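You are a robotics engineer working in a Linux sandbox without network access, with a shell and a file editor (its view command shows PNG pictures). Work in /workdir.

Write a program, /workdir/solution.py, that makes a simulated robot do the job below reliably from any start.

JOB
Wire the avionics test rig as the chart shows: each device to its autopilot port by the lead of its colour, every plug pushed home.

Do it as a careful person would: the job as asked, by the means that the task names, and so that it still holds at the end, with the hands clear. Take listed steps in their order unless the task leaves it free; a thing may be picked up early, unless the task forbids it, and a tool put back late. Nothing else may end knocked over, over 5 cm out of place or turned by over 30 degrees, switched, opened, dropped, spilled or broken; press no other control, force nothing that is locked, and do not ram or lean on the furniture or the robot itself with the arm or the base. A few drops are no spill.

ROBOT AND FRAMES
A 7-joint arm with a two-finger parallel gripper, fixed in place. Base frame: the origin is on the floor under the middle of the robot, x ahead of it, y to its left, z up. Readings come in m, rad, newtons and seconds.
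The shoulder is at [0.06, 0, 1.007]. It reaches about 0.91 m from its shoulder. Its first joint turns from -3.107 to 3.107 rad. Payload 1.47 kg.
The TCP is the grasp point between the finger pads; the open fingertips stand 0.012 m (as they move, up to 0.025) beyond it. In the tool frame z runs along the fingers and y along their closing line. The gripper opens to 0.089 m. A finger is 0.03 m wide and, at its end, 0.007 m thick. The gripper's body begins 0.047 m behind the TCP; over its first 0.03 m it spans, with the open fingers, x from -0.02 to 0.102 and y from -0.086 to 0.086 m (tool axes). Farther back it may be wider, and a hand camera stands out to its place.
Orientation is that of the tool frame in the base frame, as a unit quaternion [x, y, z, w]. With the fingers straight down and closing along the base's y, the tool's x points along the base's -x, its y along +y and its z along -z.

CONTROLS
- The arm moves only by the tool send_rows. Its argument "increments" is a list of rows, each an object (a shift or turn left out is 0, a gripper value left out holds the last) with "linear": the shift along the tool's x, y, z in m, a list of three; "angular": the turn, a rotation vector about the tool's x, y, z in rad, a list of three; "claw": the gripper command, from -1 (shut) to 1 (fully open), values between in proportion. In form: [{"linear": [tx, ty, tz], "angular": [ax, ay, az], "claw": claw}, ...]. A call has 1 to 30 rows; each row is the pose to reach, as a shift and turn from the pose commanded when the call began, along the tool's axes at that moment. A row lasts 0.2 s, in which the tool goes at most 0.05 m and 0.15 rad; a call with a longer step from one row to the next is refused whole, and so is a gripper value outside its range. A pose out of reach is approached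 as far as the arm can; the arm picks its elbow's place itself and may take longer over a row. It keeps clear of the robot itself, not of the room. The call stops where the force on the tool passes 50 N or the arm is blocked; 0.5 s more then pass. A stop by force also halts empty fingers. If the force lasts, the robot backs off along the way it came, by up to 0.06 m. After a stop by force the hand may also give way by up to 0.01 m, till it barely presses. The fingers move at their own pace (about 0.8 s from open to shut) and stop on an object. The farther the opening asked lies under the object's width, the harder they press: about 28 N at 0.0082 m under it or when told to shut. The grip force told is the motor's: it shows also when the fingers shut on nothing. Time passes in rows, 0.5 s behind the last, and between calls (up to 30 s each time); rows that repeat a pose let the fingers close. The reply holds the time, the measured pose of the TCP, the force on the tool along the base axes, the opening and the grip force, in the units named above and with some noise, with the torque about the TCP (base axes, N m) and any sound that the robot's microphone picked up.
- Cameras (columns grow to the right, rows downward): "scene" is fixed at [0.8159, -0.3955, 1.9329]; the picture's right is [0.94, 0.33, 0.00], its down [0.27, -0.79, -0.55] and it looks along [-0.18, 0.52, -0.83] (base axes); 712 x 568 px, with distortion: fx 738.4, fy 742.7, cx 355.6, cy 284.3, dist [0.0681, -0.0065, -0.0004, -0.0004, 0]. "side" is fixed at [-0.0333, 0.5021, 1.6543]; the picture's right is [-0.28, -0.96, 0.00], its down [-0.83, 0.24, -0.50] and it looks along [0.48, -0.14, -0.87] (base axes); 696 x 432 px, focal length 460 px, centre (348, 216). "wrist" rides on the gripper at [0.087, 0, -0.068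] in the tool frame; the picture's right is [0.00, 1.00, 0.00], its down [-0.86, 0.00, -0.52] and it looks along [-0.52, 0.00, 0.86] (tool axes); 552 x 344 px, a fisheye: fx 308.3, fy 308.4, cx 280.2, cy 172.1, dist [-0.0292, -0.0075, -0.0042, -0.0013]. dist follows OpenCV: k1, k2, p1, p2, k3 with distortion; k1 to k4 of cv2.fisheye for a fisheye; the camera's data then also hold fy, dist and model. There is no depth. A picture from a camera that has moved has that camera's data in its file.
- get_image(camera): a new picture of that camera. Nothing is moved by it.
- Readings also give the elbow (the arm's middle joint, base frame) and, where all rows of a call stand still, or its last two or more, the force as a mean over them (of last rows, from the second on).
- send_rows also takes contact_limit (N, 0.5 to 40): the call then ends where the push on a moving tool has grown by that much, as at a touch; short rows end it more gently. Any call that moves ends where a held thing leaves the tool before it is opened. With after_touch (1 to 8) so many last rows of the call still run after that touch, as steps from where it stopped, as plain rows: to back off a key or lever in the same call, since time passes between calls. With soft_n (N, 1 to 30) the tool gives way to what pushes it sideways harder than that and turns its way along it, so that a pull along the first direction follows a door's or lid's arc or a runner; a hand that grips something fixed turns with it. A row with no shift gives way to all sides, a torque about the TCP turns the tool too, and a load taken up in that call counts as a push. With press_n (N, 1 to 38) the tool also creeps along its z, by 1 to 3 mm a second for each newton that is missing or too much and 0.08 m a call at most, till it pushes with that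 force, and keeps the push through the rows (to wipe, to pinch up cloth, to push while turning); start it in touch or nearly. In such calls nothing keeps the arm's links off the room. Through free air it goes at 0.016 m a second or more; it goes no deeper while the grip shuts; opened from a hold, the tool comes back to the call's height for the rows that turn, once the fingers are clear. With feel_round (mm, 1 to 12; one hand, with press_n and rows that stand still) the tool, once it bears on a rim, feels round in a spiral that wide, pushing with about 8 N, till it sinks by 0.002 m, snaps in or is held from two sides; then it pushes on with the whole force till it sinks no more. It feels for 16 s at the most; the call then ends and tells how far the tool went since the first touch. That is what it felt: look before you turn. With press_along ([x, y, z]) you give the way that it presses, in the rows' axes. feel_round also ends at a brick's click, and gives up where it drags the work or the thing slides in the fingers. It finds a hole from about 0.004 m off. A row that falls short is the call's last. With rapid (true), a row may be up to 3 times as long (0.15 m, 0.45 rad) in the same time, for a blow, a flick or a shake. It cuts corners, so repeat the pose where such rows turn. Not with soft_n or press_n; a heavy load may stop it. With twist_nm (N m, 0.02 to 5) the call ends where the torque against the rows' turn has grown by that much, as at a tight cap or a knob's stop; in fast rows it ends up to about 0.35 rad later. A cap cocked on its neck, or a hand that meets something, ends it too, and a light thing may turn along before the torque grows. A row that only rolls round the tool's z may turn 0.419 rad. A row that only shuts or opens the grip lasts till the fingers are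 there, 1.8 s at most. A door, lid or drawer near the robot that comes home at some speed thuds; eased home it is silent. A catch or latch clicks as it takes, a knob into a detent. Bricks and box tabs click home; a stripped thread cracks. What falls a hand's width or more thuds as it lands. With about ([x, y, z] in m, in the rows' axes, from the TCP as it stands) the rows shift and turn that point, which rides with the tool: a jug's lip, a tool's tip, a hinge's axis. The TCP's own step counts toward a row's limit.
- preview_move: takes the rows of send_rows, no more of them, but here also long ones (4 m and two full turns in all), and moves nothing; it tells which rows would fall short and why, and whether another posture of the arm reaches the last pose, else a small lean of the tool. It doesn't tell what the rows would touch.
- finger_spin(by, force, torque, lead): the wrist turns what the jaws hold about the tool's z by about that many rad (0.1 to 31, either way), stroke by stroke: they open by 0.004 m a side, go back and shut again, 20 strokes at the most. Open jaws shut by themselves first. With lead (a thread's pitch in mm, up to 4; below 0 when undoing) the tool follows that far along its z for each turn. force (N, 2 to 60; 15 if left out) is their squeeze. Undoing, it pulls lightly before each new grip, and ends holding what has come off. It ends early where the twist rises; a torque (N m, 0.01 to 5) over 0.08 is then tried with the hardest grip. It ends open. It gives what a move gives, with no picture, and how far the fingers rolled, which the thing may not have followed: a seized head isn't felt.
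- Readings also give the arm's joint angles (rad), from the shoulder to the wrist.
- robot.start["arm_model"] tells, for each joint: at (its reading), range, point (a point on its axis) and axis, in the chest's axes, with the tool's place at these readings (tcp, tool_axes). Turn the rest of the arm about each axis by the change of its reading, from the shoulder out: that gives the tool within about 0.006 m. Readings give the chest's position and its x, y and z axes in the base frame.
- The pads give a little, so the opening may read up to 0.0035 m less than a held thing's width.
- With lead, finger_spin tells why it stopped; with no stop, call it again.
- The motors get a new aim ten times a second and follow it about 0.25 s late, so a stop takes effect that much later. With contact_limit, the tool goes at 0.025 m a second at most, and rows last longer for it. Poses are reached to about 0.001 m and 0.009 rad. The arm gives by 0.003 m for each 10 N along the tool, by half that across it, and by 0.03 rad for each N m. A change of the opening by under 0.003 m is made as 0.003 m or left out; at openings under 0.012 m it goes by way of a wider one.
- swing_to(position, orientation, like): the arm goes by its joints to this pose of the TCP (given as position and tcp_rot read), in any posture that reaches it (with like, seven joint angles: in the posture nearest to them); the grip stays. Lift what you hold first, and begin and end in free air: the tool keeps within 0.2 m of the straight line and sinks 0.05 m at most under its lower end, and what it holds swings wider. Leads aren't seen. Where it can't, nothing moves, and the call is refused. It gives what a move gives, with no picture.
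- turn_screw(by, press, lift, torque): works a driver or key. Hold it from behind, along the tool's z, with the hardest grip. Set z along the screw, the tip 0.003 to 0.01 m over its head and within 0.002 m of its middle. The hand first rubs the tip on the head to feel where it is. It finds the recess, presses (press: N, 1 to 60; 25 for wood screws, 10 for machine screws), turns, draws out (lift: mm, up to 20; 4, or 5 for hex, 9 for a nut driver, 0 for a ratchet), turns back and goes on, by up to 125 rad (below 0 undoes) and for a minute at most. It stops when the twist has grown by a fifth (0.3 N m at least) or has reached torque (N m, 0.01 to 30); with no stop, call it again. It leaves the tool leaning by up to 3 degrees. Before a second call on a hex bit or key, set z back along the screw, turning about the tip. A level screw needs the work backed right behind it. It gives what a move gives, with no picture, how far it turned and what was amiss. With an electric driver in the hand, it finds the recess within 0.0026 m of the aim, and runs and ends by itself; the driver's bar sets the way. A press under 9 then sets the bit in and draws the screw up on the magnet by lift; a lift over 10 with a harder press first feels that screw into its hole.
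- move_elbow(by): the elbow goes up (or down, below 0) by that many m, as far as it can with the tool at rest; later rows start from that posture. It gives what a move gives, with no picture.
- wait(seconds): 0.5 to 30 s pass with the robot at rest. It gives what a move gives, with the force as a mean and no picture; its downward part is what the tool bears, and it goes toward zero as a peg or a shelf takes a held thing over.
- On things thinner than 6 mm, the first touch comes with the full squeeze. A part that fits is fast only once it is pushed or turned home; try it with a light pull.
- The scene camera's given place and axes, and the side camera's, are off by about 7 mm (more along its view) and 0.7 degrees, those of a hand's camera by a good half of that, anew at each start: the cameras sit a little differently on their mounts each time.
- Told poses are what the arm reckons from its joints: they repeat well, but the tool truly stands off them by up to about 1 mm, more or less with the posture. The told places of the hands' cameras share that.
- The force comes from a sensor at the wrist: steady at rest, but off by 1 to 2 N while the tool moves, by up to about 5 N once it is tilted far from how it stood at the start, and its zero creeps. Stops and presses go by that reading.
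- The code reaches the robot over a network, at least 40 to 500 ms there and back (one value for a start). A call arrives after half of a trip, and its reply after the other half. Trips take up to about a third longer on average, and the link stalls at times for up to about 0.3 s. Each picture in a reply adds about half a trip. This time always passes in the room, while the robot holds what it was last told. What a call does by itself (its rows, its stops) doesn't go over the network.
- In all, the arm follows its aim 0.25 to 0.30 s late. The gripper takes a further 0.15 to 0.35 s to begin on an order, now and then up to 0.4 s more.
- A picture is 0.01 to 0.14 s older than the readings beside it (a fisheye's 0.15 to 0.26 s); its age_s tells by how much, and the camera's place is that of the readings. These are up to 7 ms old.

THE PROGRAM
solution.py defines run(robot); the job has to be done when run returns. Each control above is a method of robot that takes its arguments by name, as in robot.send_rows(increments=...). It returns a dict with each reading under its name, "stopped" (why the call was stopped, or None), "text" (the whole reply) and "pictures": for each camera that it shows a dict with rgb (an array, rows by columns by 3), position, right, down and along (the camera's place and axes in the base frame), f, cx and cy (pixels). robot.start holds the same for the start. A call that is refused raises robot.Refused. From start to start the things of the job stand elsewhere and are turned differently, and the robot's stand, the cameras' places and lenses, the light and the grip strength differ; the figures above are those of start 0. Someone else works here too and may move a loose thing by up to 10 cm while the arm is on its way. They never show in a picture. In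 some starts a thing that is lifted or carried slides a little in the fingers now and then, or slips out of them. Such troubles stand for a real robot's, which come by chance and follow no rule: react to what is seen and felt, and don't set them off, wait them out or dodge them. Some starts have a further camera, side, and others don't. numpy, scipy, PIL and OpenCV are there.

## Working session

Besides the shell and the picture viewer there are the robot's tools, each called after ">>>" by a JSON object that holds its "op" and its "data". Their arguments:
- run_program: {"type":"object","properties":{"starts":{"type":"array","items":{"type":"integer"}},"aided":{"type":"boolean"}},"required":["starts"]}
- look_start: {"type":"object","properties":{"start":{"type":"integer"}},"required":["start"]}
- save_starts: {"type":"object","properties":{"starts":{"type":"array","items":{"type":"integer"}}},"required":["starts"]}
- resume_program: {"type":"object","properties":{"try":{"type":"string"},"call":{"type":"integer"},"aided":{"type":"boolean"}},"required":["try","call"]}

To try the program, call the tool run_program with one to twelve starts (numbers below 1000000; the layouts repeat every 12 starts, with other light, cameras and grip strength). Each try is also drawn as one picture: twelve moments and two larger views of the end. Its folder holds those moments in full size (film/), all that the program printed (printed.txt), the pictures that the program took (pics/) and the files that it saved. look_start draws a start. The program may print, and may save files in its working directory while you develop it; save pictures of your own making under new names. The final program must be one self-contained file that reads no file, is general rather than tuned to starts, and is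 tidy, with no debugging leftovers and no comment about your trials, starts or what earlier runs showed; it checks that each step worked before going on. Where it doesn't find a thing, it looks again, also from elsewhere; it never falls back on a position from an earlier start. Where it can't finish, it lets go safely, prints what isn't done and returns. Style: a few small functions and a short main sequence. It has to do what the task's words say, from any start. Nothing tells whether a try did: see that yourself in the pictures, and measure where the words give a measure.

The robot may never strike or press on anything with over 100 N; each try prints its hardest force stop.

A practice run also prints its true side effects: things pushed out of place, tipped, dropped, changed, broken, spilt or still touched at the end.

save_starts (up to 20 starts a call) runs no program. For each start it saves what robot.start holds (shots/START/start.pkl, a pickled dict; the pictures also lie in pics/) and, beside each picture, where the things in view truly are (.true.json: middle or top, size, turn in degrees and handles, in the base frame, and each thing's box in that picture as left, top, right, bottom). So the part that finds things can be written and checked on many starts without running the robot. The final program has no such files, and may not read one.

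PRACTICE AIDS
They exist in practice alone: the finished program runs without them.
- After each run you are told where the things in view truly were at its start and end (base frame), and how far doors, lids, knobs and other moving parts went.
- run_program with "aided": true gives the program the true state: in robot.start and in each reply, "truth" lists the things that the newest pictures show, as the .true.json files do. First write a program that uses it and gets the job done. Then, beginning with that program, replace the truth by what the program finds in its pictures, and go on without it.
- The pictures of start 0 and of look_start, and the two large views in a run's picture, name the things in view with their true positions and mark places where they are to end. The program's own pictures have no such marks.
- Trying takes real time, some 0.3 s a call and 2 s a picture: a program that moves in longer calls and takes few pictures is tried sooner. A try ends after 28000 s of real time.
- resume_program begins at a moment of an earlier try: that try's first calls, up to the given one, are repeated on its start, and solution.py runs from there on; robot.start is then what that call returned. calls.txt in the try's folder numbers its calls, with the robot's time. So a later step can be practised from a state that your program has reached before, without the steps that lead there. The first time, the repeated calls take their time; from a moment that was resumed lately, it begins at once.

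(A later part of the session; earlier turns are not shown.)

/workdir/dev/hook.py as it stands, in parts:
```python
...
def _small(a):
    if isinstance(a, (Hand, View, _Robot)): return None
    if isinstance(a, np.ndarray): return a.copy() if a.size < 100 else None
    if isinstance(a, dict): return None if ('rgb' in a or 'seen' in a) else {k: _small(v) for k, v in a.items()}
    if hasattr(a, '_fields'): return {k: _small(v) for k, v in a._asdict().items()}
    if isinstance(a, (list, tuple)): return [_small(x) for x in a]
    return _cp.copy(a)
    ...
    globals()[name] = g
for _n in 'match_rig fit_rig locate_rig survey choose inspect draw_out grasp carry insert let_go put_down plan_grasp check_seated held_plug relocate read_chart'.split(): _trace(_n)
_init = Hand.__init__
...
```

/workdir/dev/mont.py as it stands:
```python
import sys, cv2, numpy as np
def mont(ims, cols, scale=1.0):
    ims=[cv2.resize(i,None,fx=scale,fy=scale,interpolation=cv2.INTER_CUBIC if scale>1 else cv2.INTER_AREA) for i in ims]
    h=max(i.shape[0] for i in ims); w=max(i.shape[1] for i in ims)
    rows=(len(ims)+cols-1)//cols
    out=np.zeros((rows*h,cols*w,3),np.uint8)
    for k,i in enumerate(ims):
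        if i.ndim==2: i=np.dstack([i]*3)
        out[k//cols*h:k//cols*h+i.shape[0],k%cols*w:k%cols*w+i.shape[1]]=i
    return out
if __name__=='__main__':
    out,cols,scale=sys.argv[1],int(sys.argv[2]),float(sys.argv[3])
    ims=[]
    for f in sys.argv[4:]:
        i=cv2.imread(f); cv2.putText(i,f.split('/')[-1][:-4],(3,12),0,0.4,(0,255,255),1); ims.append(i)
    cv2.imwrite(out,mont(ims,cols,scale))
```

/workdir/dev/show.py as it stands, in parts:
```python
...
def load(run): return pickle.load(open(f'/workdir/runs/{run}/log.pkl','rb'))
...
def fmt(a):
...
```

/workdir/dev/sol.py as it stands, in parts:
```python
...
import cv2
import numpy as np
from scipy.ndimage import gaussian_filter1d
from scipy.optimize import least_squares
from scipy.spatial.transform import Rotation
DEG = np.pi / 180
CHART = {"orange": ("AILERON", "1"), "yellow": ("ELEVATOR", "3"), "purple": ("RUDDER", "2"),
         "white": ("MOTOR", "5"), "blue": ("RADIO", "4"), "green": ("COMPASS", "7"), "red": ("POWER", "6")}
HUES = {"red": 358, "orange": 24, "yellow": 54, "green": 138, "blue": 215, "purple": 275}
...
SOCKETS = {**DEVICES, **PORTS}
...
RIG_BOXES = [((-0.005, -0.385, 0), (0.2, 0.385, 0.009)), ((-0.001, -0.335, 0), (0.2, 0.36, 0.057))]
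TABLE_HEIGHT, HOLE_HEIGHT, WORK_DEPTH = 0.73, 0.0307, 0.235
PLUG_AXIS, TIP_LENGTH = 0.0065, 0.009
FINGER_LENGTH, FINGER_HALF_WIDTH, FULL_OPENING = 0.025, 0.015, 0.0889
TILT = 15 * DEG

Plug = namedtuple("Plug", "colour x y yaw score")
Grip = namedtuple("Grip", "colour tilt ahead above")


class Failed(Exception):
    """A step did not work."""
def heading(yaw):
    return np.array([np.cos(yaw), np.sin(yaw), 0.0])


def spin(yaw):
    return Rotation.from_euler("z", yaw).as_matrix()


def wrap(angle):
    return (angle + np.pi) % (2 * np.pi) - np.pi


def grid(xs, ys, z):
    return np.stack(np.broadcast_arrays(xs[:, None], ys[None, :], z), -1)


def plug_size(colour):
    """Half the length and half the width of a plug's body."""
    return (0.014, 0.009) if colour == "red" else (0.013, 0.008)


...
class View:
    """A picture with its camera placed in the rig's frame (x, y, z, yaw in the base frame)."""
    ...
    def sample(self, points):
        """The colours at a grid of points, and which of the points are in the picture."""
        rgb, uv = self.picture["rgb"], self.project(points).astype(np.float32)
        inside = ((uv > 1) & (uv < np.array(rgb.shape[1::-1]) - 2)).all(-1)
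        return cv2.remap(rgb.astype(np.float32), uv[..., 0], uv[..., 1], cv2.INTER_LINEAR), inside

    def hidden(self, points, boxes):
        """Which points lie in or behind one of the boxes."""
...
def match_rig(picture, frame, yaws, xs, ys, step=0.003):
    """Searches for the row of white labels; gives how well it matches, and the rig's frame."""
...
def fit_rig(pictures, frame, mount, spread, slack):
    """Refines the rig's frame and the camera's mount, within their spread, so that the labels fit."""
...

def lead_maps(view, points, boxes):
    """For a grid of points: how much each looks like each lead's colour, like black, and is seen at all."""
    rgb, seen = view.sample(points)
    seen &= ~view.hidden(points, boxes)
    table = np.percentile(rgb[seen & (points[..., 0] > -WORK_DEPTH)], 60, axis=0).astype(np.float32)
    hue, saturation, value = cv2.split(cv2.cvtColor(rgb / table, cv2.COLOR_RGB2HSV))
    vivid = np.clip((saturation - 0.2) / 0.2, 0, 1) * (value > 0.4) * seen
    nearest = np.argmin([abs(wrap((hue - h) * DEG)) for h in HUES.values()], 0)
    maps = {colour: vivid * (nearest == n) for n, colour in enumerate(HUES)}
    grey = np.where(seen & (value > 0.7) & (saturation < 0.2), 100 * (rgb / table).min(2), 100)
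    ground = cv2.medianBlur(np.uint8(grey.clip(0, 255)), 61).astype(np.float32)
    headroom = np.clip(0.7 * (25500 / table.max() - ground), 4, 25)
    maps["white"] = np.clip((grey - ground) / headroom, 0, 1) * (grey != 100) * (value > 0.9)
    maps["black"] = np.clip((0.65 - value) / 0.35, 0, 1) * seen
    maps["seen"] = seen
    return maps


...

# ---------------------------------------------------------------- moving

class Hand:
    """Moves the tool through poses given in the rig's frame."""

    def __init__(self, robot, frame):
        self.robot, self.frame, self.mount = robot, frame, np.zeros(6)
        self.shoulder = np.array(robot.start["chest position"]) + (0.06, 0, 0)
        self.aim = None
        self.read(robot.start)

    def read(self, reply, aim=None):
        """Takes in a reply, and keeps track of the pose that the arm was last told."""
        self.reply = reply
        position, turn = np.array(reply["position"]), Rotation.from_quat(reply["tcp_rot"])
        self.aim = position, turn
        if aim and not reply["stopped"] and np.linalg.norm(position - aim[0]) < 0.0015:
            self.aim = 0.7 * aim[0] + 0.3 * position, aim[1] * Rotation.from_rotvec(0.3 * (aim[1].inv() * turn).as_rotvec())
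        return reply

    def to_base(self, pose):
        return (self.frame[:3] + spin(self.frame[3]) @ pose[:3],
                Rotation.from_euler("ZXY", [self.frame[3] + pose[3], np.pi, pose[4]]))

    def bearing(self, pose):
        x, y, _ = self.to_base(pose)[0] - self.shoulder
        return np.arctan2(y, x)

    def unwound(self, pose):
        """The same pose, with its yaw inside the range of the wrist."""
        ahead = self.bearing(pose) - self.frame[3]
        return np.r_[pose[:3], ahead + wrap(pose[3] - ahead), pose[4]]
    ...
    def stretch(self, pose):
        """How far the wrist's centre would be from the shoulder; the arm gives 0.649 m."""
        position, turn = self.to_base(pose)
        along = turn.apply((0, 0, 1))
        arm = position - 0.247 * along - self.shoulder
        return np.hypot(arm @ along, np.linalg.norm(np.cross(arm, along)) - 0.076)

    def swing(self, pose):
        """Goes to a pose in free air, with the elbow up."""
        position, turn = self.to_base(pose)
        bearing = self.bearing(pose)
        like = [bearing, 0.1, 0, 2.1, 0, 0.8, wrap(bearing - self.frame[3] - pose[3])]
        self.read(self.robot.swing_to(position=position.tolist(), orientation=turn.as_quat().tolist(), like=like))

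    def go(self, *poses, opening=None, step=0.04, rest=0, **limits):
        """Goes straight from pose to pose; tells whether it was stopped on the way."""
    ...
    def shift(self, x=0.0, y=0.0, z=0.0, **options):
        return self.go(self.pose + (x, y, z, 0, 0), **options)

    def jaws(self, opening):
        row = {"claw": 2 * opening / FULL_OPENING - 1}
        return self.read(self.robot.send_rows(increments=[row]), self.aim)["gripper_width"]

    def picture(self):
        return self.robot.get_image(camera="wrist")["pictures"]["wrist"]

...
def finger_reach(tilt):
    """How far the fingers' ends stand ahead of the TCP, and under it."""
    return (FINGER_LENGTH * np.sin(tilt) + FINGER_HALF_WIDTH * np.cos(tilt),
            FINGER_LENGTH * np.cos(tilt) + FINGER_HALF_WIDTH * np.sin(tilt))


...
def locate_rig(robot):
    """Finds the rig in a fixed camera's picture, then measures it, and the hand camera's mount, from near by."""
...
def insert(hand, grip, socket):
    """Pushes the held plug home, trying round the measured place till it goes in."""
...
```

```bash
cd /workdir; cat > dev/e5.py <<'E'

def run(robot):
    hand = locate_rig(robot)
    def where(name):
        hand.swing(np.array([-0.135, 0, 0.27, 0, TILT]))
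        r = robot.get_image(camera='wrist'); fr = hand.frame
        out = {}
        for t in r['truth']:
            if t['name'].endswith('plug'):
                p = spin(-fr[3]) @ (t['centre'] - fr[:3])
                if abs(p[1]) < 0.2: out[t['name'][:-5]] = np.r_[p, wrap((t['yaw'] + 90) * DEG - fr[3])]
        print(name, {k: (np.round(v[:3] * 1e3).tolist(), round(v[3] / DEG)) for k, v in out.items()}, hand.reply['time_s'])
        return out
    w = where('start')
    for c, depth, step, yaw, dx in (('yellow', 0.0015, 0.04, 0, -0.03), ('orange', 0.004, 0.008, 0, 0.03), ('purple', 0.0015, 0.008, 90 * DEG, 0.03), ('white', 0.004, 0.04, 90 * DEG, 0.03)):
        p = w[c]
        over = np.array([p[0], p[1], 0.043, yaw, 0])
        hand.go(over + (0, 0, 0.04, 0, 0), over, opening=0)
        hand.go(over - (0, 0, 0.012, 0, 0), step=0.002, contact_limit=3)
        low = hand.pose - (0, 0, depth, 0, 0)
        hand.aim = hand.to_base(hand.pose)
        hand.go(low); hand.aim = hand.to_base(low); f0 = hand.reply['wrist_force']
        back = hand.aim[1].inv(); d = back.apply(spin(hand.frame[3]) @ (dx, 0, 0)); n = int(abs(dx) / step) + 1
        hand.read(robot.send_rows(increments=[dict(linear=(d * (k + 1) / n).tolist()) for k in range(n)]))
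        print(c, f0, hand.reply['wrist_force'], np.round(hand.pose * 1e3, 1))
        hand.shift(z=0.05)
    w = where('after')
    p = w['blue']; tilt = 6 * DEG
    front, under = finger_reach(tilt); ahead = front + 0.004
    pose = np.r_[np.array([p[0], p[1], under + 0.0045]) + (0.012 - ahead) * heading(p[3]), p[3], tilt]
    hand.go(pose + (0, 0, 0.04, 0, 0), opening=0.027, rest=2); hand.go(pose); print(hand.jaws(0), np.round(hand.pose * 1e3, 1))
    above = hand.pose[2] - PLUG_AXIS
    touch = np.array([-ahead - 0.009, -0.165, above + 0.0305, 0, tilt])
    hand.go(pose + (0, 0, 0.045, 0, 0), touch + (-0.03, 0, 0.02, 0, 0), touch - (0.012, 0, 0, 0, 0), step=0.02, rest=2); hand.picture()
    for dz in (0.004, -0.004, 0):
        aim = touch + (0, 0, dz, 0, 0)
        hand.go(aim - (0.004, 0, 0, 0, 0), step=0.01); hand.go(aim - (0.004, 0, 0, 0, 0), step=0.01)
        hand.go(aim + (0.022, 0, 0, 0, 0), step=0.002, contact_limit=24)
        print(dz, np.round((hand.pose - touch) * 1e3, 1), hand.reply.get('heard'), hand.reply['gripper_width'])
        if dz: hand.go(touch - (0.012, 0, 0, 0, 0), rest=2)
        r = robot.get_image(camera='wrist'); print([(t['centre'], t['yaw'], t['tilt']) for t in r['truth'] if t['name'] == 'blue plug'])
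E
cat dev/sol.py dev/e5.py dev/hook.py > solution.py
```

```text
(no output)
```

>>> {"op": "run_program", "data": {"starts": [3], "aided": true}}

```text
start 3: the program ran to its end; ended at 104 s after 58 calls; force stops 1, the hardest at 50 N; side effects: rig blue lead b is still touched; picture: runs/008_start3/film.png
truly, at the start (base frame, m): orange lead middle [0.413, -0.257, 0.732]; orange plug middle [0.414, -0.078, 0.736], turned 0.0 degrees; orange plug middle [0.412, -0.436, 0.736], turned 180.0 degrees; yellow lead middle [0.507, -0.279, 0.732]; yellow plug middle [0.481, -0.102, 0.736], turned 8.0 degrees; yellow plug middle [0.532, -0.457, 0.736], turned -172.0 degrees; purple lead middle [0.362, -0.265, 0.732]; purple plug middle [0.357, -0.085, 0.736], turned 2.0 degrees; purple plug middle [0.367, -0.444, 0.736], turned -178.0 degrees; white lead middle [0.414, 0.195, 0.732]; white plug middle [0.422, 0.374, 0.736], turned -3.0 degrees; white plug middle [0.406, 0.016, 0.736], turned 177.0 degrees; blue lead middle [0.352, 0.163, 0.732]; blue plug middle [0.358, 0.342, 0.736], turned -2.0 degrees; blue plug middle [0.346, -0.017, 0.736], turned 178.0 degrees; green lead middle [0.532, 0.086, 0.732]
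truly, at the end (base frame, m): orange lead middle [0.418, -0.256, 0.732]; orange plug middle [0.431, -0.077, 0.736], turned -3.0 degrees; orange plug middle [0.412, -0.436, 0.736], turned 180.0 degrees; yellow lead middle [0.505, -0.279, 0.732]; yellow plug middle [0.471, -0.102, 0.736], turned 11.0 degrees; yellow plug middle [0.532, -0.457, 0.736], turned -172.0 degrees; purple lead middle [0.364, -0.264, 0.732]; purple plug middle [0.366, -0.085, 0.736], turned -2.0 degrees; purple plug middle [0.367, -0.444, 0.736], turned -178.0 degrees; white lead middle [0.415, 0.195, 0.732]; white plug middle [0.422, 0.374, 0.736], turned -3.0 degrees; white plug middle [0.414, 0.016, 0.736], turned -179.0 degrees; blue lead middle [0.429, -0.089, 0.74]; blue plug middle [0.373, 0.081, 0.736], turned 10.0 degrees; blue plug middle [0.547, -0.2, 0.76], turned -90.0 degrees; green lead middle [0.532, 0.086, 0.732]
start {'orange': ([-148.0, -44.0, 6.0], 90), 'yellow': ([-81.0, -68.0, 6.0], 98), 'purple': ([-205.0, -51.0, 6.0], 92), 'white': ([-156.0, 50.0, 6.0], -93), 'blue': ([-216.0, 17.0, 6.0], -92)} 37.0
yellow [-1.1, 0.4, 4.4] [0.2, -1.2, 5.5] [-110.2  -67.8   38.8   -4.9    8. ]
orange [-4.2, 1.3, 10.5] [-6.3, 0.5, 12.8] [-119.5  -43.6   38.1    5.1   -4. ]
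purple [-0.9, 0.4, 2.6] [-0.6, 0.3, -0.1] [-174.3  -50.1   36.5 1571.9    0. ]
white [-4.5, -0.2, 10.3] [0.6, 0.5, 0.0] [-141.1   50.4   38.9 1569.     2.8]
after {'orange': ([-131.0, -43.0, 6.0], 87), 'yellow': ([-91.0, -68.0, 6.0], 101), 'purple': ([-196.0, -51.0, 6.0], 88), 'white': ([-148.0, 50.0, 6.0], -89), 'blue': ([-216.0, 17.0, 6.0], -92)} 71.6
0.0159 [ -216.     26.8    31.2 -1609.5   106.2]
0.004 [  3.7  -0.7   0.7  -0.9 -10.7] None 0.0159
[([0.372, 0.084, 0.736], 11.0, 90), ([0.524, -0.198, 0.763], -90.0, 91)]
-0.004 [  0.6   0.   -5.8  -2.6 -12.7] None 0.0159
[([0.372, 0.084, 0.736], 10.0, 90), ([0.528, -0.199, 0.761], -90.0, 91)]
0 [  9.2  -1.1   0.5  -2.6 -10.7] snap 0.0159
[([0.373, 0.081, 0.736], 10.0, 90), ([0.547, -0.2, 0.76], -90.0, 90)]
real 441
```

```bash
cd /workdir; python3 dev/show.py 008_start3 36 60 | grep '^ '; python3 - <<'E'
import sys; sys.path.insert(0,'dev')
from show import *
from mont import mont
ims=[]
for e in load('008_start3'):
    if e[0]=='call' and e[3]['stopped'] and e[5]>36: print(e[5],e[3]['stopped'][:150])
    if e[0]=='call' and e[5]>40 and 'wrist' in e[3].get('pictures',{}): ims.append(e[3]['pictures']['wrist']['rgb'][40:300,180:380,::-1].copy())
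cv2.imwrite('tmp/a.png',mont(ims,4,2))
E
```

```text
  36 68s -141.1 50.4 38.9 89.9 0.2 w0.0 F 1 1 0 J3=-0.1   STOP  
  37 69s -142.5 50.4 88.4 90.1 0.1 w0.0 F 0 1 -0 J3=-0.1     
  38 72s -135.6 0.3 270.2 -0.1 15.2 w0.0 F -1 0 -1 J3=0.0  swing_to   
  39 pic
  40 76s -216.1 26.5 70.8 -91.7 6.0 w26.7 F -0 -0 -0 J3=0.6     
  41 77s -215.9 27.0 31.2 -92.2 6.1 w26.7 F -1 0 -0 J3=0.7     
  42 79s -216.0 26.8 31.2 -92.2 6.1 w15.9 F -1 0 0 J3=0.7     
  43 83s -41.7 -165.0 55.2 -0.0 6.1 w15.9 F -1 0 -0 J3=0.3     
  44 pic
  45 85s -34.2 -164.7 58.6 -0.0 6.0 w15.9 F -0 0 -1 J3=0.3     
  46 86s -34.4 -164.8 59.8 -0.0 6.1 w15.9 F -1 0 -1 J3=0.3     
  47 89s -26.8 -165.7 55.9 -0.1 5.4 w15.9 F 7 -1 -8 J3=0.3 lim24  STOP  
  48 90s -45.5 -164.8 58.5 0.2 6.7 w15.9 F -0 -0 -0 J3=0.3     
  49 pic
  50 92s -34.2 -164.7 50.6 0.2 6.0 w15.9 F -1 0 0 J3=0.3     
  51 93s -34.2 -164.6 51.7 0.2 6.0 w15.9 F -1 -0 -0 J3=0.3     
  52 96s -29.9 -165.0 49.4 -0.2 5.3 w15.9 F -2 0 0 J3=0.3 lim24  STOP  
  53 98s -42.0 -164.8 56.4 0.0 6.7 w15.9 F -1 -0 -0 J3=0.3     
  54 pic
  55 99s -34.4 -164.4 56.7 -0.1 6.7 w15.9 F -1 0 -1 J3=0.3     
  56 100s -34.2 -164.9 54.4 -0.0 5.7 w15.9 F -1 0 -0 J3=0.3     
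  57 103s -21.3 -166.1 55.7 -0.2 5.4 w15.9 F -2 -0 2 J3=0.3 lim24  STOP snap 
  58 pic
47 stopped in row 10: the force on the tool changed by as much as was asked; the commanded pose now lies on the row's line, as far along as the tool got
52 stopped in row 10: the force on the tool changed by as much as was asked; the commanded pose now lies on the row's line, as far along as the tool got
57 stopped in row 13: the force on the tool changed by as much as was asked; the commanded pose now lies on the row's line, as far along as the tool got
```

View /workdir/tmp/a.png

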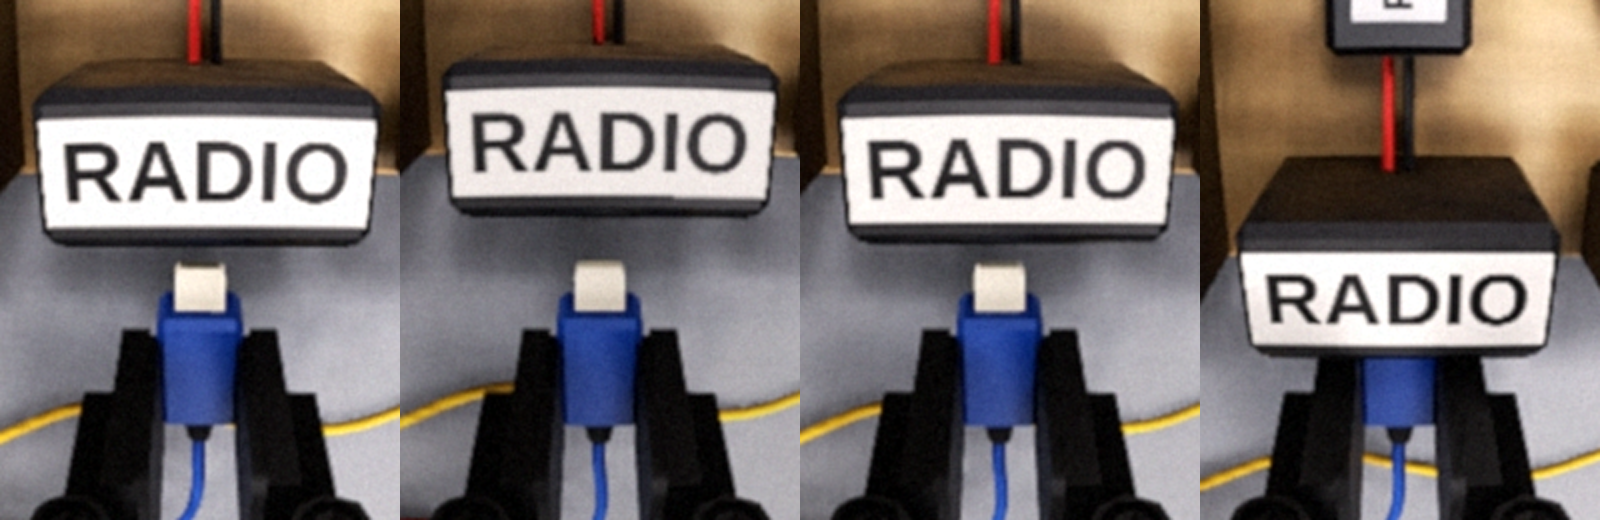

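```bash
cd /workdir; python3 - <<'E'
s=open('dev/sol.py').read()
a=s.index('def lead_maps('); b=s.index('# ---------------------------------------------------------------- moving')
s=s[:a]+'''def colour_maps(view, points, boxes):
    """For a grid of points: how much each looks like each lead's colour, and like black."""
    rgb, seen = view.sample(points)
    seen &= ~view.hidden(points, boxes)
    table = np.percentile(rgb[seen & (points[..., 0] > -WORK_DEPTH)], 60, axis=0).astype(np.float32)
    hue, saturation, value = cv2.split(cv2.cvtColor(rgb / table, cv2.COLOR_RGB2HSV))
    vivid = np.clip((saturation - 0.2) / 0.2, 0, 1) * (value > 0.4) * seen
    nearest = np.argmin([abs(wrap((hue - h) * DEG)) for h in HUES.values()], 0)
    maps = {colour: vivid * (nearest == n) for n, colour in enumerate(HUES)}
    grey = np.where(seen & (value > 0.7) & (saturation < 0.2), 100 * (rgb / table).min(2), 100)
    ground = cv2.medianBlur(np.uint8(grey.clip(0, 255)), 61).astype(np.float32)
    headroom = np.clip(0.7 * (25500 / table.max() - ground), 4, 25)
    maps["white"] = np.clip((grey - ground) / headroom, 0, 1) * (grey != 100) * (value > 0.9)
    maps["black"] = np.clip((0.65 - value) / 0.35, 0, 1) * seen
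    return maps


def patch(points, x, y, yaw, along, across):
    """How much of each grid cell lies in a rectangle, given by its spans along and across a heading."""
    u, v, _ = np.moveaxis((points - (x, y, 0)) @ spin(yaw), -1, 0)
    margin = np.minimum(np.minimum(u - along[0], along[1] - u), np.minimum(v - across[0], across[1] - v))
    return np.clip(margin / CELL + 0.5, 0, 1)


@lru_cache(None)
def plug_patterns(colour):
    """For each yaw, weights for the maps of the colour, white and black: a plug's body, pale tip and strain relief."""
    (length, width), patterns = plug_size(colour), []
    for yaw in YAWS:
        body, around, tip, relief = (patch(STENCIL, 0, 0, yaw, along, (-side, side)) for along, side in (
            ((-length, length), width), ((-length - 0.005, length + 0.005), width + 0.005),
            ((length, length + TIP_LENGTH), 0.005), ((-length - 0.006, -length), 0.003)))
        around = (around - body) * (1 - tip * (colour == "white"))
        body, around, tip, relief = (a / a.sum() for a in (body, around, tip, relief))
        patterns.append(np.stack([body - 0.8 * around, 0.25 * tip, 0.4 * (relief - tip)]).ravel())
    return np.float32(patterns)


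def find_plugs(maps, points, colour):
    """The plugs of one colour in the maps, the plainest first."""
    layers = np.pad(np.float32([maps[colour], maps["white"], maps["black"]]), ((0, 0), (38, 38), (38, 38)))
    mass, plugs = cv2.GaussianBlur(np.float32(maps[colour]), (0, 0), 5), []
    while mass.max() > 0.35 and len(plugs) < 25:
        i, j = np.unravel_index(mass.argmax(), mass.shape)
        windows = sliding_window_view(layers[:, i:i + 77, j:j + 77], (3, 61, 61)).reshape(17 * 17, -1)
        scores = plug_patterns(colour) @ windows.T
        n, di, dj = np.unravel_index(scores.argmax(), (len(YAWS), 17, 17))
        x, y = points[i, j, :2] + (np.array([di, dj]) - 8) * CELL
        plugs.append(Plug(colour, x, y, YAWS[n], scores.max()))
        cv2.circle(mass, (int(j), int(i)), 20, 0, -1)
    return distinct(plugs)


def distinct(plugs):
    """The plain ones of the plugs, each only once."""
    kept = []
    for plug in sorted(plugs, key=lambda p: -p.score):
        if plug.score > 0.8 and all(k.colour != plug.colour or apart(k, plug) > 0.02 for k in kept):
            kept.append(plug)
    return kept


def apart(a, b):
    return np.hypot(a.x - b.x, a.y - b.y)


class Table:
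    """What one picture shows of the table: a map of each colour, and the loose plugs."""

    def __init__(self, view, xs, ys, seated):
        self.view, self.seated = view, set(seated)
        self.points = grid(np.arange(*xs, CELL), np.arange(*ys, CELL), PLUG_AXIS)
        sockets = [((-0.036, SOCKETS[s] - 0.011, 0.022), (0, SOCKETS[s] + 0.011, 0.039)) for s in seated]
        self.maps = colour_maps(view, self.points, RIG_BOXES + sockets)
        self.plugs = [plug for colour in CHART if not self.seated.issuperset(CHART[colour])
                      for plug in find_plugs(self.maps, self.points, colour)]

    def patch(self, plug, along, across):
        return patch(self.points, plug.x, plug.y, plug.yaw, along, across)

    def clutter(self, plug):
        """Maps of what may be in the way at a plug: tall things, low things, cords of begun leads, and all cords."""
        x, y = self.points[..., 0], self.points[..., 1]
        low, tall = ((x > box[0][0]) & (y > box[0][1]) & (y < box[1][1]) for box in RIG_BOXES)
        for socket in self.seated:
            tall |= (x > -0.028) & (abs(y - SOCKETS[socket]) < 0.008)
        for other in self.plugs:
            if other.colour != plug.colour or apart(other, plug) > 0.015:
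                low |= self.patch(other, (-0.018, 0.023), (-0.0085, 0.0085)) > 0.5
        cords = {colour: self.maps[colour] > 0.6 for colour in CHART if colour != plug.colour}
        if "white" in cords:
            cords["white"] &= self.patch(plug, (0.009, 0.027), (-0.01, 0.01)) == 0
        raised = [cord for colour, cord in cords.items() if self.seated.intersection(CHART[colour])]
        return tall, low, np.any(raised + [np.zeros_like(low)], 0), np.any(list(cords.values()), 0)

    def crowding(self, plug, yaw):
        """For each point, how crowded the plug would be if it lay there at this yaw."""
        tall, low, raised, cords = self.clutter(plug)
        tall = cv2.dilate(np.uint8(tall), np.ones((41, 41))) | (self.points[..., 0] < -WORK_DEPTH)
        room, bed = (patch(STENCIL, 0, 0, yaw, (-0.026, 0.024), (-side, side)) for side in (0.024, 0.011))
        cost = cv2.filter2D(np.float32(tall | low | raised), -1, room) + 0.5 * cv2.filter2D(np.float32(cords), -1, bed)
        return cv2.GaussianBlur(cost, (0, 0), 5)


'''+s[b:]
s=s.replace("import numpy as np\n","import numpy as np\nfrom numpy.lib.stride_tricks import sliding_window_view\n")
s=s.replace('''TILT = 15 * DEG

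Plug = namedtuple("Plug", "colour x y yaw score")
Grip = namedtuple("Grip", "colour tilt ahead above")
''','''LEAD_LENGTH = 0.36
LOOK_TILT, GRIP_TILT = 15 * DEG, 6 * DEG
CELL, YAWS = 0.001, np.arange(-180, 180, 3) * DEG

Plug = namedtuple("Plug", "colour x y yaw score")
Grip = namedtuple("Grip", "plug pose")
''')
s=s.replace('''def plug_size(''','''STENCIL = grid(np.arange(-30, 31) * CELL, np.arange(-30, 31) * CELL, 0)


def plug_size(''')
s=s.replace("TABLE_HEIGHT, HOLE_HEIGHT, WORK_DEPTH = 0.73, 0.0307, 0.235","TABLE_HEIGHT, HOLE_HEIGHT, WORK_DEPTH = 0.73, 0.031, 0.235")
a=s.index('class Hand:'); b=s.index('    def to_base(')
s=s[:a]+'''class Hand:
    """Moves the tool through poses given in the rig's frame."""

    def __init__(self, robot, frame):
        self.robot, self.frame, self.mount = robot, frame, np.zeros(6)
        self.shoulder = np.array(robot.start["chest position"]) + (0.06, 0, 0)
        self.read(robot.start)

    def read(self, reply, path=()):
        """Takes in a reply, and keeps track of the pose that the arm was last told, which its rows start from."""
        self.reply = reply
        position, turn = self.aim = np.array(reply["position"]), Rotation.from_quat(reply["tcp_rot"])
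        if path and "row's line" in str(reply["stopped"]):
            line = np.concatenate([np.linspace(a[0], b[0], 20) for a, b in zip(path, path[1:])])
            nearest = np.linalg.norm(line - position, axis=1).argmin()
            self.aim = line[nearest], path[nearest // 20][1]
        elif path and not reply["stopped"] and np.linalg.norm(position - path[-1][0]) < 0.0015:
            slip = (path[-1][1].inv() * turn).as_rotvec()
            self.aim = 0.7 * path[-1][0] + 0.3 * position, path[-1][1] * Rotation.from_rotvec(0.3 * slip)
        return reply

'''+s[b:]
a=s.index('    def swing(')
s=s[:a]+'''    def swing(self, *pose):
        """Goes to a pose in free air, with the elbow up."""
        position, turn = self.to_base(pose)
        bearing = self.bearing(pose)
        like = [bearing, 0.1, 0, 2.1, 0, 0.8, wrap(bearing - self.frame[3] - pose[3])]
        self.read(self.robot.swing_to(position=position.tolist(), orientation=turn.as_quat().tolist(), like=like))

    def go(self, *poses, opening=None, step=0.04, rest=0, **limits):
        """Goes straight from pose to pose; tells whether a touch stopped it on the way."""
        path = [self.pose]
        for pose in map(self.unwound, poses):
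            gap = pose - path[-1]
            count = int(max(np.linalg.norm(gap[:3]) / step, np.linalg.norm(gap[3:]) / 0.12)) + 1
            path += list(np.linspace(path[-1], pose, count + 1)[1:])
        path = [self.to_base(pose) for pose in path[1:] + path[-1:] * rest]
        claw = {} if opening is None else {"claw": 2 * opening / FULL_OPENING - 1}
        while path:
            part, back = path[:30], self.aim[1].inv()
            rows = [{"linear": back.apply(position - self.aim[0]).tolist(),
                     "angular": (back * turn).as_rotvec().tolist(), **claw} for position, turn in part]
            stopped = self.read(self.robot.send_rows(increments=rows, **limits), [self.aim] + part)["stopped"]
            if stopped and "left the tool" in stopped:
                path = path[np.argmin([np.linalg.norm(position - self.aim[0]) for position, _ in part]):]
            elif stopped:
                return True
            elif np.linalg.norm(part[-1][0] - self.aim[0]) > 0.006:
                raise Failed("a pose is out of the arm's reach")
            else:
                path = path[30:]
        return False

    def lift(self, height, **options):
        return self.go(self.pose + (0, 0, height, 0, 0), **options)

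    def jaws(self, opening):
        """Opens or shuts the fingers; gives the opening that they reach."""
        for _ in range(2):
            reply = self.robot.send_rows(increments=[{"claw": 2 * opening / FULL_OPENING - 1}])
            if not self.read(reply, [self.aim] * 2)["stopped"]:
                break
        return reply["gripper_width"]

    def picture(self):
        return self.robot.get_image(camera="wrist")["pictures"]["wrist"]

    def look(self):
        return View(self.picture(), self.frame, self.mount)


def finger_reach(tilt):
    """How far the fingers' ends stand ahead of the TCP, and under it."""
    return (FINGER_LENGTH * np.sin(tilt) + FINGER_HALF_WIDTH * np.cos(tilt),
            FINGER_LENGTH * np.cos(tilt) + FINGER_HALF_WIDTH * np.sin(tilt))


def carrying(grip, x, y, z, yaw):
    """The hand pose that puts the middle of the held plug at this place and yaw."""
    plug, turn = grip.plug, yaw - grip.plug.yaw
    place = (x, y, z) + spin(turn) @ (grip.pose[:3] - (plug.x, plug.y, PLUG_AXIS))
    return np.r_[place, grip.pose[3] + turn, grip.pose[4]]


def carried(grip, pose):
    """Where the middle of the held plug is, and its yaw, at this hand pose."""
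    yaw = grip.plug.yaw + pose[3] - grip.pose[3]
    return (*(pose - carrying(grip, 0, 0, 0, yaw))[:3], yaw)


# ---------------------------------------------------------------- the job

def locate_rig(robot):
    """Finds the rig in a fixed camera's picture, then measures it, and the hand camera's mount, from near by."""
    table = np.array([0, 0, TABLE_HEIGHT, 0])
    score, frame = match_rig(robot.start["pictures"]["scene"], table, np.arange(-90, 91, 1.5) * DEG, (0.25, 1), (-0.8, 0.8))
    hand = Hand(robot, frame)
    hand.swing(-0.07, 0, 0.26, 0, LOOK_TILT)
    pictures = [hand.picture()]
    score, frame = match_rig(pictures[0], frame, np.arange(-3, 3.1, 0.5) * DEG, (-0.06, 0.1), (-0.4, 0.42), 0.002)
    hand.frame, _ = fit_rig(pictures, frame, hand.mount, np.r_[[0.01] * 4, [1e-6] * 6], 0.005)
    for x, y, yaw, tilt in ((-0.07, 0.22, 0, 10), (-0.04, 0.1, -90, 15), (-0.07, 0, 0, 0), (-0.08, 0, 0, 35),
                            (-0.04, -0.1, 90, 15), (-0.07, -0.2, 0, 15)):
        hand.swing(x, y, 0.11, yaw * DEG, tilt * DEG)
        pictures.append(hand.picture())
    spread = np.r_[[0.01] * 4, [0.004] * 3, [0.007] * 3]
    for slack in (0.007, 0.004):
        hand.frame, hand.mount = fit_rig(pictures, hand.frame, hand.mount, spread, slack)
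    return hand


def open_sockets(colour, seated):
    return sorted((socket for socket in CHART[colour] if socket not in seated), key=SOCKETS.get)


def survey(hand, seated):
    """Looks over the table from the middle, and from the sides if need be; gives the first view and the loose plugs."""
    wanted = [c for c in CHART if len(open_sockets(c, seated)) == 1] or [c for c in CHART if open_sockets(c, seated)]
    tables, plugs = [], []
    for y in (0, 0.25, -0.25):
        hand.swing(-0.14, y, 0.3, 0, LOOK_TILT)
        if hand.reply["gripper_width"] < 0.08:
            hand.jaws(FULL_OPENING)
        tables.append(Table(hand.look(), (-0.25, 0.06), (max(y - 0.49, -0.49), min(y + 0.49, 0.49)), seated))
        plugs = distinct(plugs + tables[-1].plugs)
        if all(sum(p.colour == c and p.score > 0.95 for p in plugs) >= len(open_sockets(c, seated)) for c in wanted):
            break
    return tables[0], plugs


def choose(plugs, seated, setbacks):
    """The next plug, its socket and the lead's other loose plug.

    A begun lead is finished first. Else the lead nearest to the rig is begun, at the end that draws it along.
    """
    options = []
    for colour in CHART:
        sockets = open_sockets(colour, seated)
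        ends = sorted([p for p in plugs if p.colour == colour][:len(sockets)], key=lambda p: p.y)
        if ends:
            first = 0 if np.mean([p.y for p in ends]) > np.mean([SOCKETS[s] for s in sockets]) else -1
            plug = ends.pop(first)
            cost = 0.3 * (2 * len(sockets) - len(ends)) - plug.x + 0.1 * setbacks[colour]
            options.append((cost, plug, sockets[first], ends[0] if ends else None))
    if not options:
        raise Failed("no loose plug is in sight")
    return min(options)[1:]


def inspect(hand, plug, seated):
    """Looks at a plug from straight above; gives the plug and the table round it."""
    hand.swing(*(plug.x, plug.y, 0.1) - 0.06 * heading(plug.yaw), plug.yaw, LOOK_TILT)
    table = Table(hand.look(), plug.x + np.array([-0.12, 0.12]), plug.y + np.array([-0.12, 0.12]), seated)
    near = [p for p in table.plugs if p.colour == plug.colour and apart(p, plug) < 0.025]
    if not near:
        raise Failed(f"the {plug.colour} plug is not where it was")
    return near[0], table


def plan_grasp(table, plug):
    """The least crowded way to take a plug: its cost, whether by the ends, and how far off the middle to come down.

    Fingers that come down before or behind a plug and then slide along it sweep crossing cords away.
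    """
    tall, low, raised, cords = table.clutter(plug)

    def area(things, along, across):
        return table.patch(plug, along, across)[things].sum()

    options = []
    for off in np.arange(-0.048, 0.049, 0.008):
        landing, swept = (off - 0.023, off + 0.011), (min(off, 0) - 0.023, max(off, 0) + 0.011)
        cost = area(tall, swept, (-0.04, 0.04)) + area(low, swept, (-0.021, 0.021)) + 150 * abs(off)
        cost += area(raised, landing, (-0.022, 0.022)) + area(cords, landing, (-0.009, 0.009))
        options.append((cost, False, off))
    for off in np.arange(-0.009, 0.01, 0.003):
        across = (off - 0.017, off + 0.017)
        cost = area(tall, (-0.044, 0.044), across) + area(raised, (-0.027, 0.027), across) + 300 * abs(off) + 25
        cost += sum(area(low & (table.points[..., 0] < -0.006), along, across) for along in ((-0.026, -0.012), (0.012, 0.026)))
        options.append((cost + area(cords, (-0.027, 0.027), (-0.007, 0.007)), True, off))
    return min(options)


def close_on(hand, plug, landing, pose, width):
    """Comes down at one pose, slides to the other, and shuts the fingers on a plug of this width."""
    hand.go(landing + (0, 0, 0.055, 0, 0), opening=width + 0.01, rest=4)
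    hand.go(landing + (0, 0, 0.025, 0, 0))
    if hand.go(landing, pose, step=0.005, contact_limit=3) and np.linalg.norm((hand.pose - pose)[:3]) > 0.0035:
        raise Failed(f"something is in the way at the {plug.colour} plug")
    if abs(hand.jaws(0) - width) > 0.0018:
        raise Failed(f"the {plug.colour} plug does not lie right in the fingers")
    return Grip(plug, np.r_[pose[:2], hand.pose[2], pose[3:]])


def take_by_sides(hand, plug, off, socket):
    """Takes a plug with its front standing clear of the fingers, which are tilted as much as the reach needs."""
    length, width = plug_size(plug.colour)
    for tilt in np.arange(GRIP_TILT, 36 * DEG, 2 * DEG):
        front, under = finger_reach(tilt)
        height = under + np.clip(0.009 - 2 * FINGER_HALF_WIDTH * np.sin(tilt), 0.001, 0.0045)
        pose = np.r_[(plug.x, plug.y, height) + (length - 0.004 - front) * heading(plug.yaw), plug.yaw, tilt]
        seated = carrying(Grip(plug, pose), -length, SOCKETS[socket], HOLE_HEIGHT, 0)
        if max(hand.stretch(pose), hand.stretch(seated)) < REACH:
            break
    return close_on(hand, plug, pose + np.r_[off * heading(plug.yaw), 0, 0], pose, 2 * width)


def take_by_ends(hand, plug, off):
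    """Takes a plug by the ends of its body, over its tip and its cord."""
    across = plug.yaw + np.pi / 2
    height = FINGER_LENGTH + (0.0115 if plug.colour == "red" else 0.0102)
    pose = np.r_[(plug.x, plug.y, height) + off * heading(across), wrap(2 * across) / 2, 0]
    return close_on(hand, plug, pose, pose, 2 * plug_size(plug.colour)[0])


def let_go(hand):
    """Opens the fingers a little and lifts them clear."""
    hand.jaws(min(hand.reply["gripper_width"] + 0.008, FULL_OPENING))
    x, y, z, yaw, tilt = hand.pose
    hand.go((x, y, max(z, 0.11), yaw, tilt), (min(x, -0.06), y, max(z, 0.15), yaw, tilt), step=0.025)


def set_down(hand, grip, table):
    """Lays the held plug on a free place near by, without stretching a lead that is plugged in."""
    x, y, z, yaw = carried(grip, hand.pose)
    xs, ys = table.points[..., 0], table.points[..., 1]
    cost = table.crowding(grip.plug, yaw) + 400 * np.hypot(xs - x, ys - y)
    for socket in table.seated.intersection(CHART[grip.plug.colour]):
        cost += 1e4 * (np.hypot(xs, ys - SOCKETS[socket]) - max(0.28, np.hypot(x, y - SOCKETS[socket]))).clip(0)
    goal = table.points[np.unravel_index(cost.argmin(), cost.shape)]
    height = max(z, 0.022)
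    hand.go(carrying(grip, x, y, height, yaw), carrying(grip, *goal[:2], height, yaw), step=0.012)
    hand.go(carrying(grip, *goal, yaw), step=0.005, contact_limit=3)


def plan_pull(hand, grip, socket, other, table):
    """The lane to draw a lead along, and how far, so that its other plug comes to lie free."""
    plug, goal = grip.plug, SOCKETS[socket]
    if other is None:
        return float(np.clip(plug.x, -0.19, -0.08)), goal
    side, options = np.sign(goal - other.y), []
    crowding = table.crowding(other, -side * np.pi / 2)
    for lane in np.arange(-0.205, -0.044, 0.01):
        for far in side * np.arange(side * goal, 0.37, 0.03):
            if hand.stretch(carrying(grip, lane, far, CARRY_HEIGHT, side * np.pi / 2)) > REACH and far != goal:
                break
            trailing = np.array([other.x, other.y])
            for point in np.r_[np.linspace((lane, plug.y), (lane, far), 25), np.linspace((lane, far), (-0.11, goal + side * 0.05), 10)]:
                gap = np.linalg.norm(point - trailing)
                trailing += (point - trailing) * max(0, 1 - LEAD_LENGTH / gap)
            i, j = np.clip((trailing - table.points[0, 0, :2]) / CELL, 0, np.array(crowding.shape) - 1).astype(int)
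            options.append((crowding[i, j] + 1000 * abs(lane - plug.x) + 150 * abs(far - goal), lane, far))
    return min(options)[1:]


def carry(hand, grip, socket, lane, far):
    """Draws the lead along the table and brings the held plug before its socket."""
    plug, goal = grip.plug, SOCKETS[socket]
    before = -plug_size(plug.colour)[0] - TIP_LENGTH - 0.012
    hand.go(carrying(grip, plug.x, plug.y, 0.025, plug.yaw), carrying(grip, lane, plug.y, CARRY_HEIGHT, plug.yaw), step=0.015)
    yaw = plug.yaw if abs(far - goal) > 0.01 else plug.yaw / 2
    if hand.go(carrying(grip, lane, far, CARRY_HEIGHT, yaw), step=0.01, contact_limit=6):
        raise Failed(f"the {plug.colour} lead is caught")
    hand.go(carrying(grip, min(lane, -0.06), goal, CARRY_HEIGHT, 0), carrying(grip, before, goal, HOLE_HEIGHT + 0.015, 0),
            carrying(grip, before, goal, HOLE_HEIGHT, 0), step=0.015, rest=2)


def insert(hand, grip, socket):
    """Pushes the held plug in till it snaps, trying round the measured place if it meets the socket's face."""
    colour = grip.plug.colour
    if hand.reply["gripper_width"] < 0.01:
        raise Failed(f"the {colour} plug has slipped out")
    frame, _ = fit_rig([hand.picture()], hand.frame, hand.mount, np.r_[[0.002] * 3, [1e-6] * 7], 0.004)
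    mouth = spin(-frame[3]) @ (frame - hand.frame)[:3] + (-plug_size(colour)[0] - TIP_LENGTH, SOCKETS[socket], HOLE_HEIGHT)
    for y, z in ((0, 0), (0, 2), (1.5, 1), (-1.5, 1), (0, -2), (0, 4)):
        touch = carrying(grip, *mouth + (0, y / 1000, z / 1000), 0)
        hand.go(touch - (0.005, 0, 0, 0, 0), step=0.01)
        for force in (24, 36):
            hand.go(touch + (0.012 + force / 2500, 0, 0, 0, 0), step=0.002, contact_limit=force)
            if "snap" in str(hand.reply.get("heard")):
                return
            if hand.pose[0] < touch[0] + 0.003:
                break
        hand.go(touch - (0.005, 0, 0, 0, 0), step=0.01)
    hand.go(touch - (0.015, 0, 0, 0, 0), step=0.01)
    raise Failed(f"the {colour} plug does not go into {socket}")


def plug_one(hand, seated, setbacks):
    """Plugs in one more plug, or moves one to where it can be taken."""
    overview, plugs = survey(hand, seated)
    plug, socket, other = choose(plugs, seated, setbacks)
    setbacks[plug.colour] += 1
    plug, table = inspect(hand, plug, seated)
    cost, by_ends, off = plan_grasp(table, plug)
    if cost > 50 * setbacks[plug.colour]:
        raise Failed(f"the {plug.colour} plug is hemmed in")
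    if by_ends:
        set_down(hand, take_by_ends(hand, plug, off), table)
        setbacks[plug.colour] -= 0.9
        return
    grip = take_by_sides(hand, plug, off, socket)
    try:
        carry(hand, grip, socket, *plan_pull(hand, grip, socket, other, overview))
        insert(hand, grip, socket)
    except Failed:
        set_down(hand, grip, overview)
        raise
    seated.add(socket)
    setbacks[plug.colour] = 0


def run(robot):
    hand, seated, setbacks, failures = locate_rig(robot), set(), dict.fromkeys(CHART, 0), 0
    for _ in range(26):
        if len(seated) == len(SOCKETS) or failures > 4:
            break
        try:
            plug_one(hand, seated, setbacks)
        except (Failed, robot.Refused) as trouble:
            print(trouble)
            failures += 1
        let_go(hand)
    survey(hand, seated)
    print("Not done:", [s for s in SOCKETS if s not in seated])
'''
s=s.replace("LEAD_LENGTH = 0.36\n","LEAD_LENGTH, CARRY_HEIGHT, REACH = 0.36, 0.052, 0.635\n")
open('dev/sol.py','w').write(s)
h=open('dev/hook.py').read()
h=h.replace("isinstance(a, (Hand, View, _Robot))","isinstance(a, (Hand, View, Table, _Robot))").replace("draw_out grasp carry","take_by_sides take_by_ends plan_pull set_down carry")
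open('dev/hook.py','w').write(h)
E
cat > dev/t7.py <<'E'
import sys,time; sys.path.insert(0,'dev')
from show import *
from mont import mont
ims=[]
for run,ns,seat in (('007_start1',(21,44),()),('007_start3',(21,),()),('007_start8',(21,32,43,95,116),('3','ELEVATOR'))):
  log=load(run)
  for k,e in enumerate(log):
    if e[0]=='out' and e[1]=='inspect':
        c=log[k-1]; n=c[5]
        if run=='007_start8' and n>120 or run!='007_start8' and n>45: continue
        p=Plug(**e[2][0]); v=View(c[3]['pictures']['wrist'],*c[4]); t0=time.time()
        t=Table(v,p.x+np.array([-.12,.12]),p.y+np.array([-.12,.12]),seat if n>90 else ()); t1=time.time()
        r=plan_grasp(t,p); t2=time.time(); cr=t.crowding(p,p.yaw); 
        print(run,n,fmt(p._asdict()),r,'%.2f %.2f %.2f'%(t1-t0,t2-t1,time.time()-t2))
        tall,low,ra,co=t.clutter(p)
        im=np.uint8(v.sample(t.points)[0])[:,:,::-1].copy()
        m=np.dstack([tall*120+ra*135,low*255,co*255]).astype(np.uint8)
        ims+= [im[::-1,::-1],m[::-1,::-1]]
cv2.imwrite('tmp/a.png',mont(ims,8,1))
E
python3 dev/t7.py
```

```text
007_start1 21 g(-53,-8,-96°,1.48) (np.float64(0.0), False, np.float64(0.0)) 0.28 0.09 0.01
007_start1 44 g(-64,76,80°,1.48) (np.float64(26.8), True, np.float64(-0.005999999999999999)) 0.17 0.12 0.01
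007_start3 21 g(-31,-58,-92°,1.45) (np.float64(25.0), True, np.float64(1.734723475976807e-18)) 0.21 0.12 0.01
007_start3 34 g(-31,-58,-92°,1.48) (np.float64(25.0), True, np.float64(1.734723475976807e-18)) 0.09 0.09 0.01
007_start8 21 r(-17,-1,-88°,1.53) (np.float64(26.910425125901874), True, np.float64(-0.002999999999999999)) 0.06 0.09 0.01
007_start8 32 y(-22,-68,96°,1.44) (np.float64(25.9), True, np.float64(0.003000000000000001)) 0.11 0.09 0.01
007_start8 43 g(-23,60,-92°,1.45) (np.float64(25.0), True, np.float64(1.734723475976807e-18)) 0.07 0.09 0.01
007_start8 54 y(-43,-70,104°,1.41) (np.float64(17.59894530178119), False, np.float64(0.0)) 0.08 0.09 0.01
007_start8 75 y(-76,-32,-88°,1.40) (np.float64(9.256686124406489), False, np.float64(0.0)) 0.10 0.09 0.01
007_start8 95 g(-48,59,-96°,1.43) (np.float64(0.0), False, np.float64(0.0)) 0.08 0.09 0.01
007_start8 116 g(-58,28,64°,1.45) (np.float64(61.47647788765026), False, np.float64(-0.04)) 0.14 0.09 0.01
```

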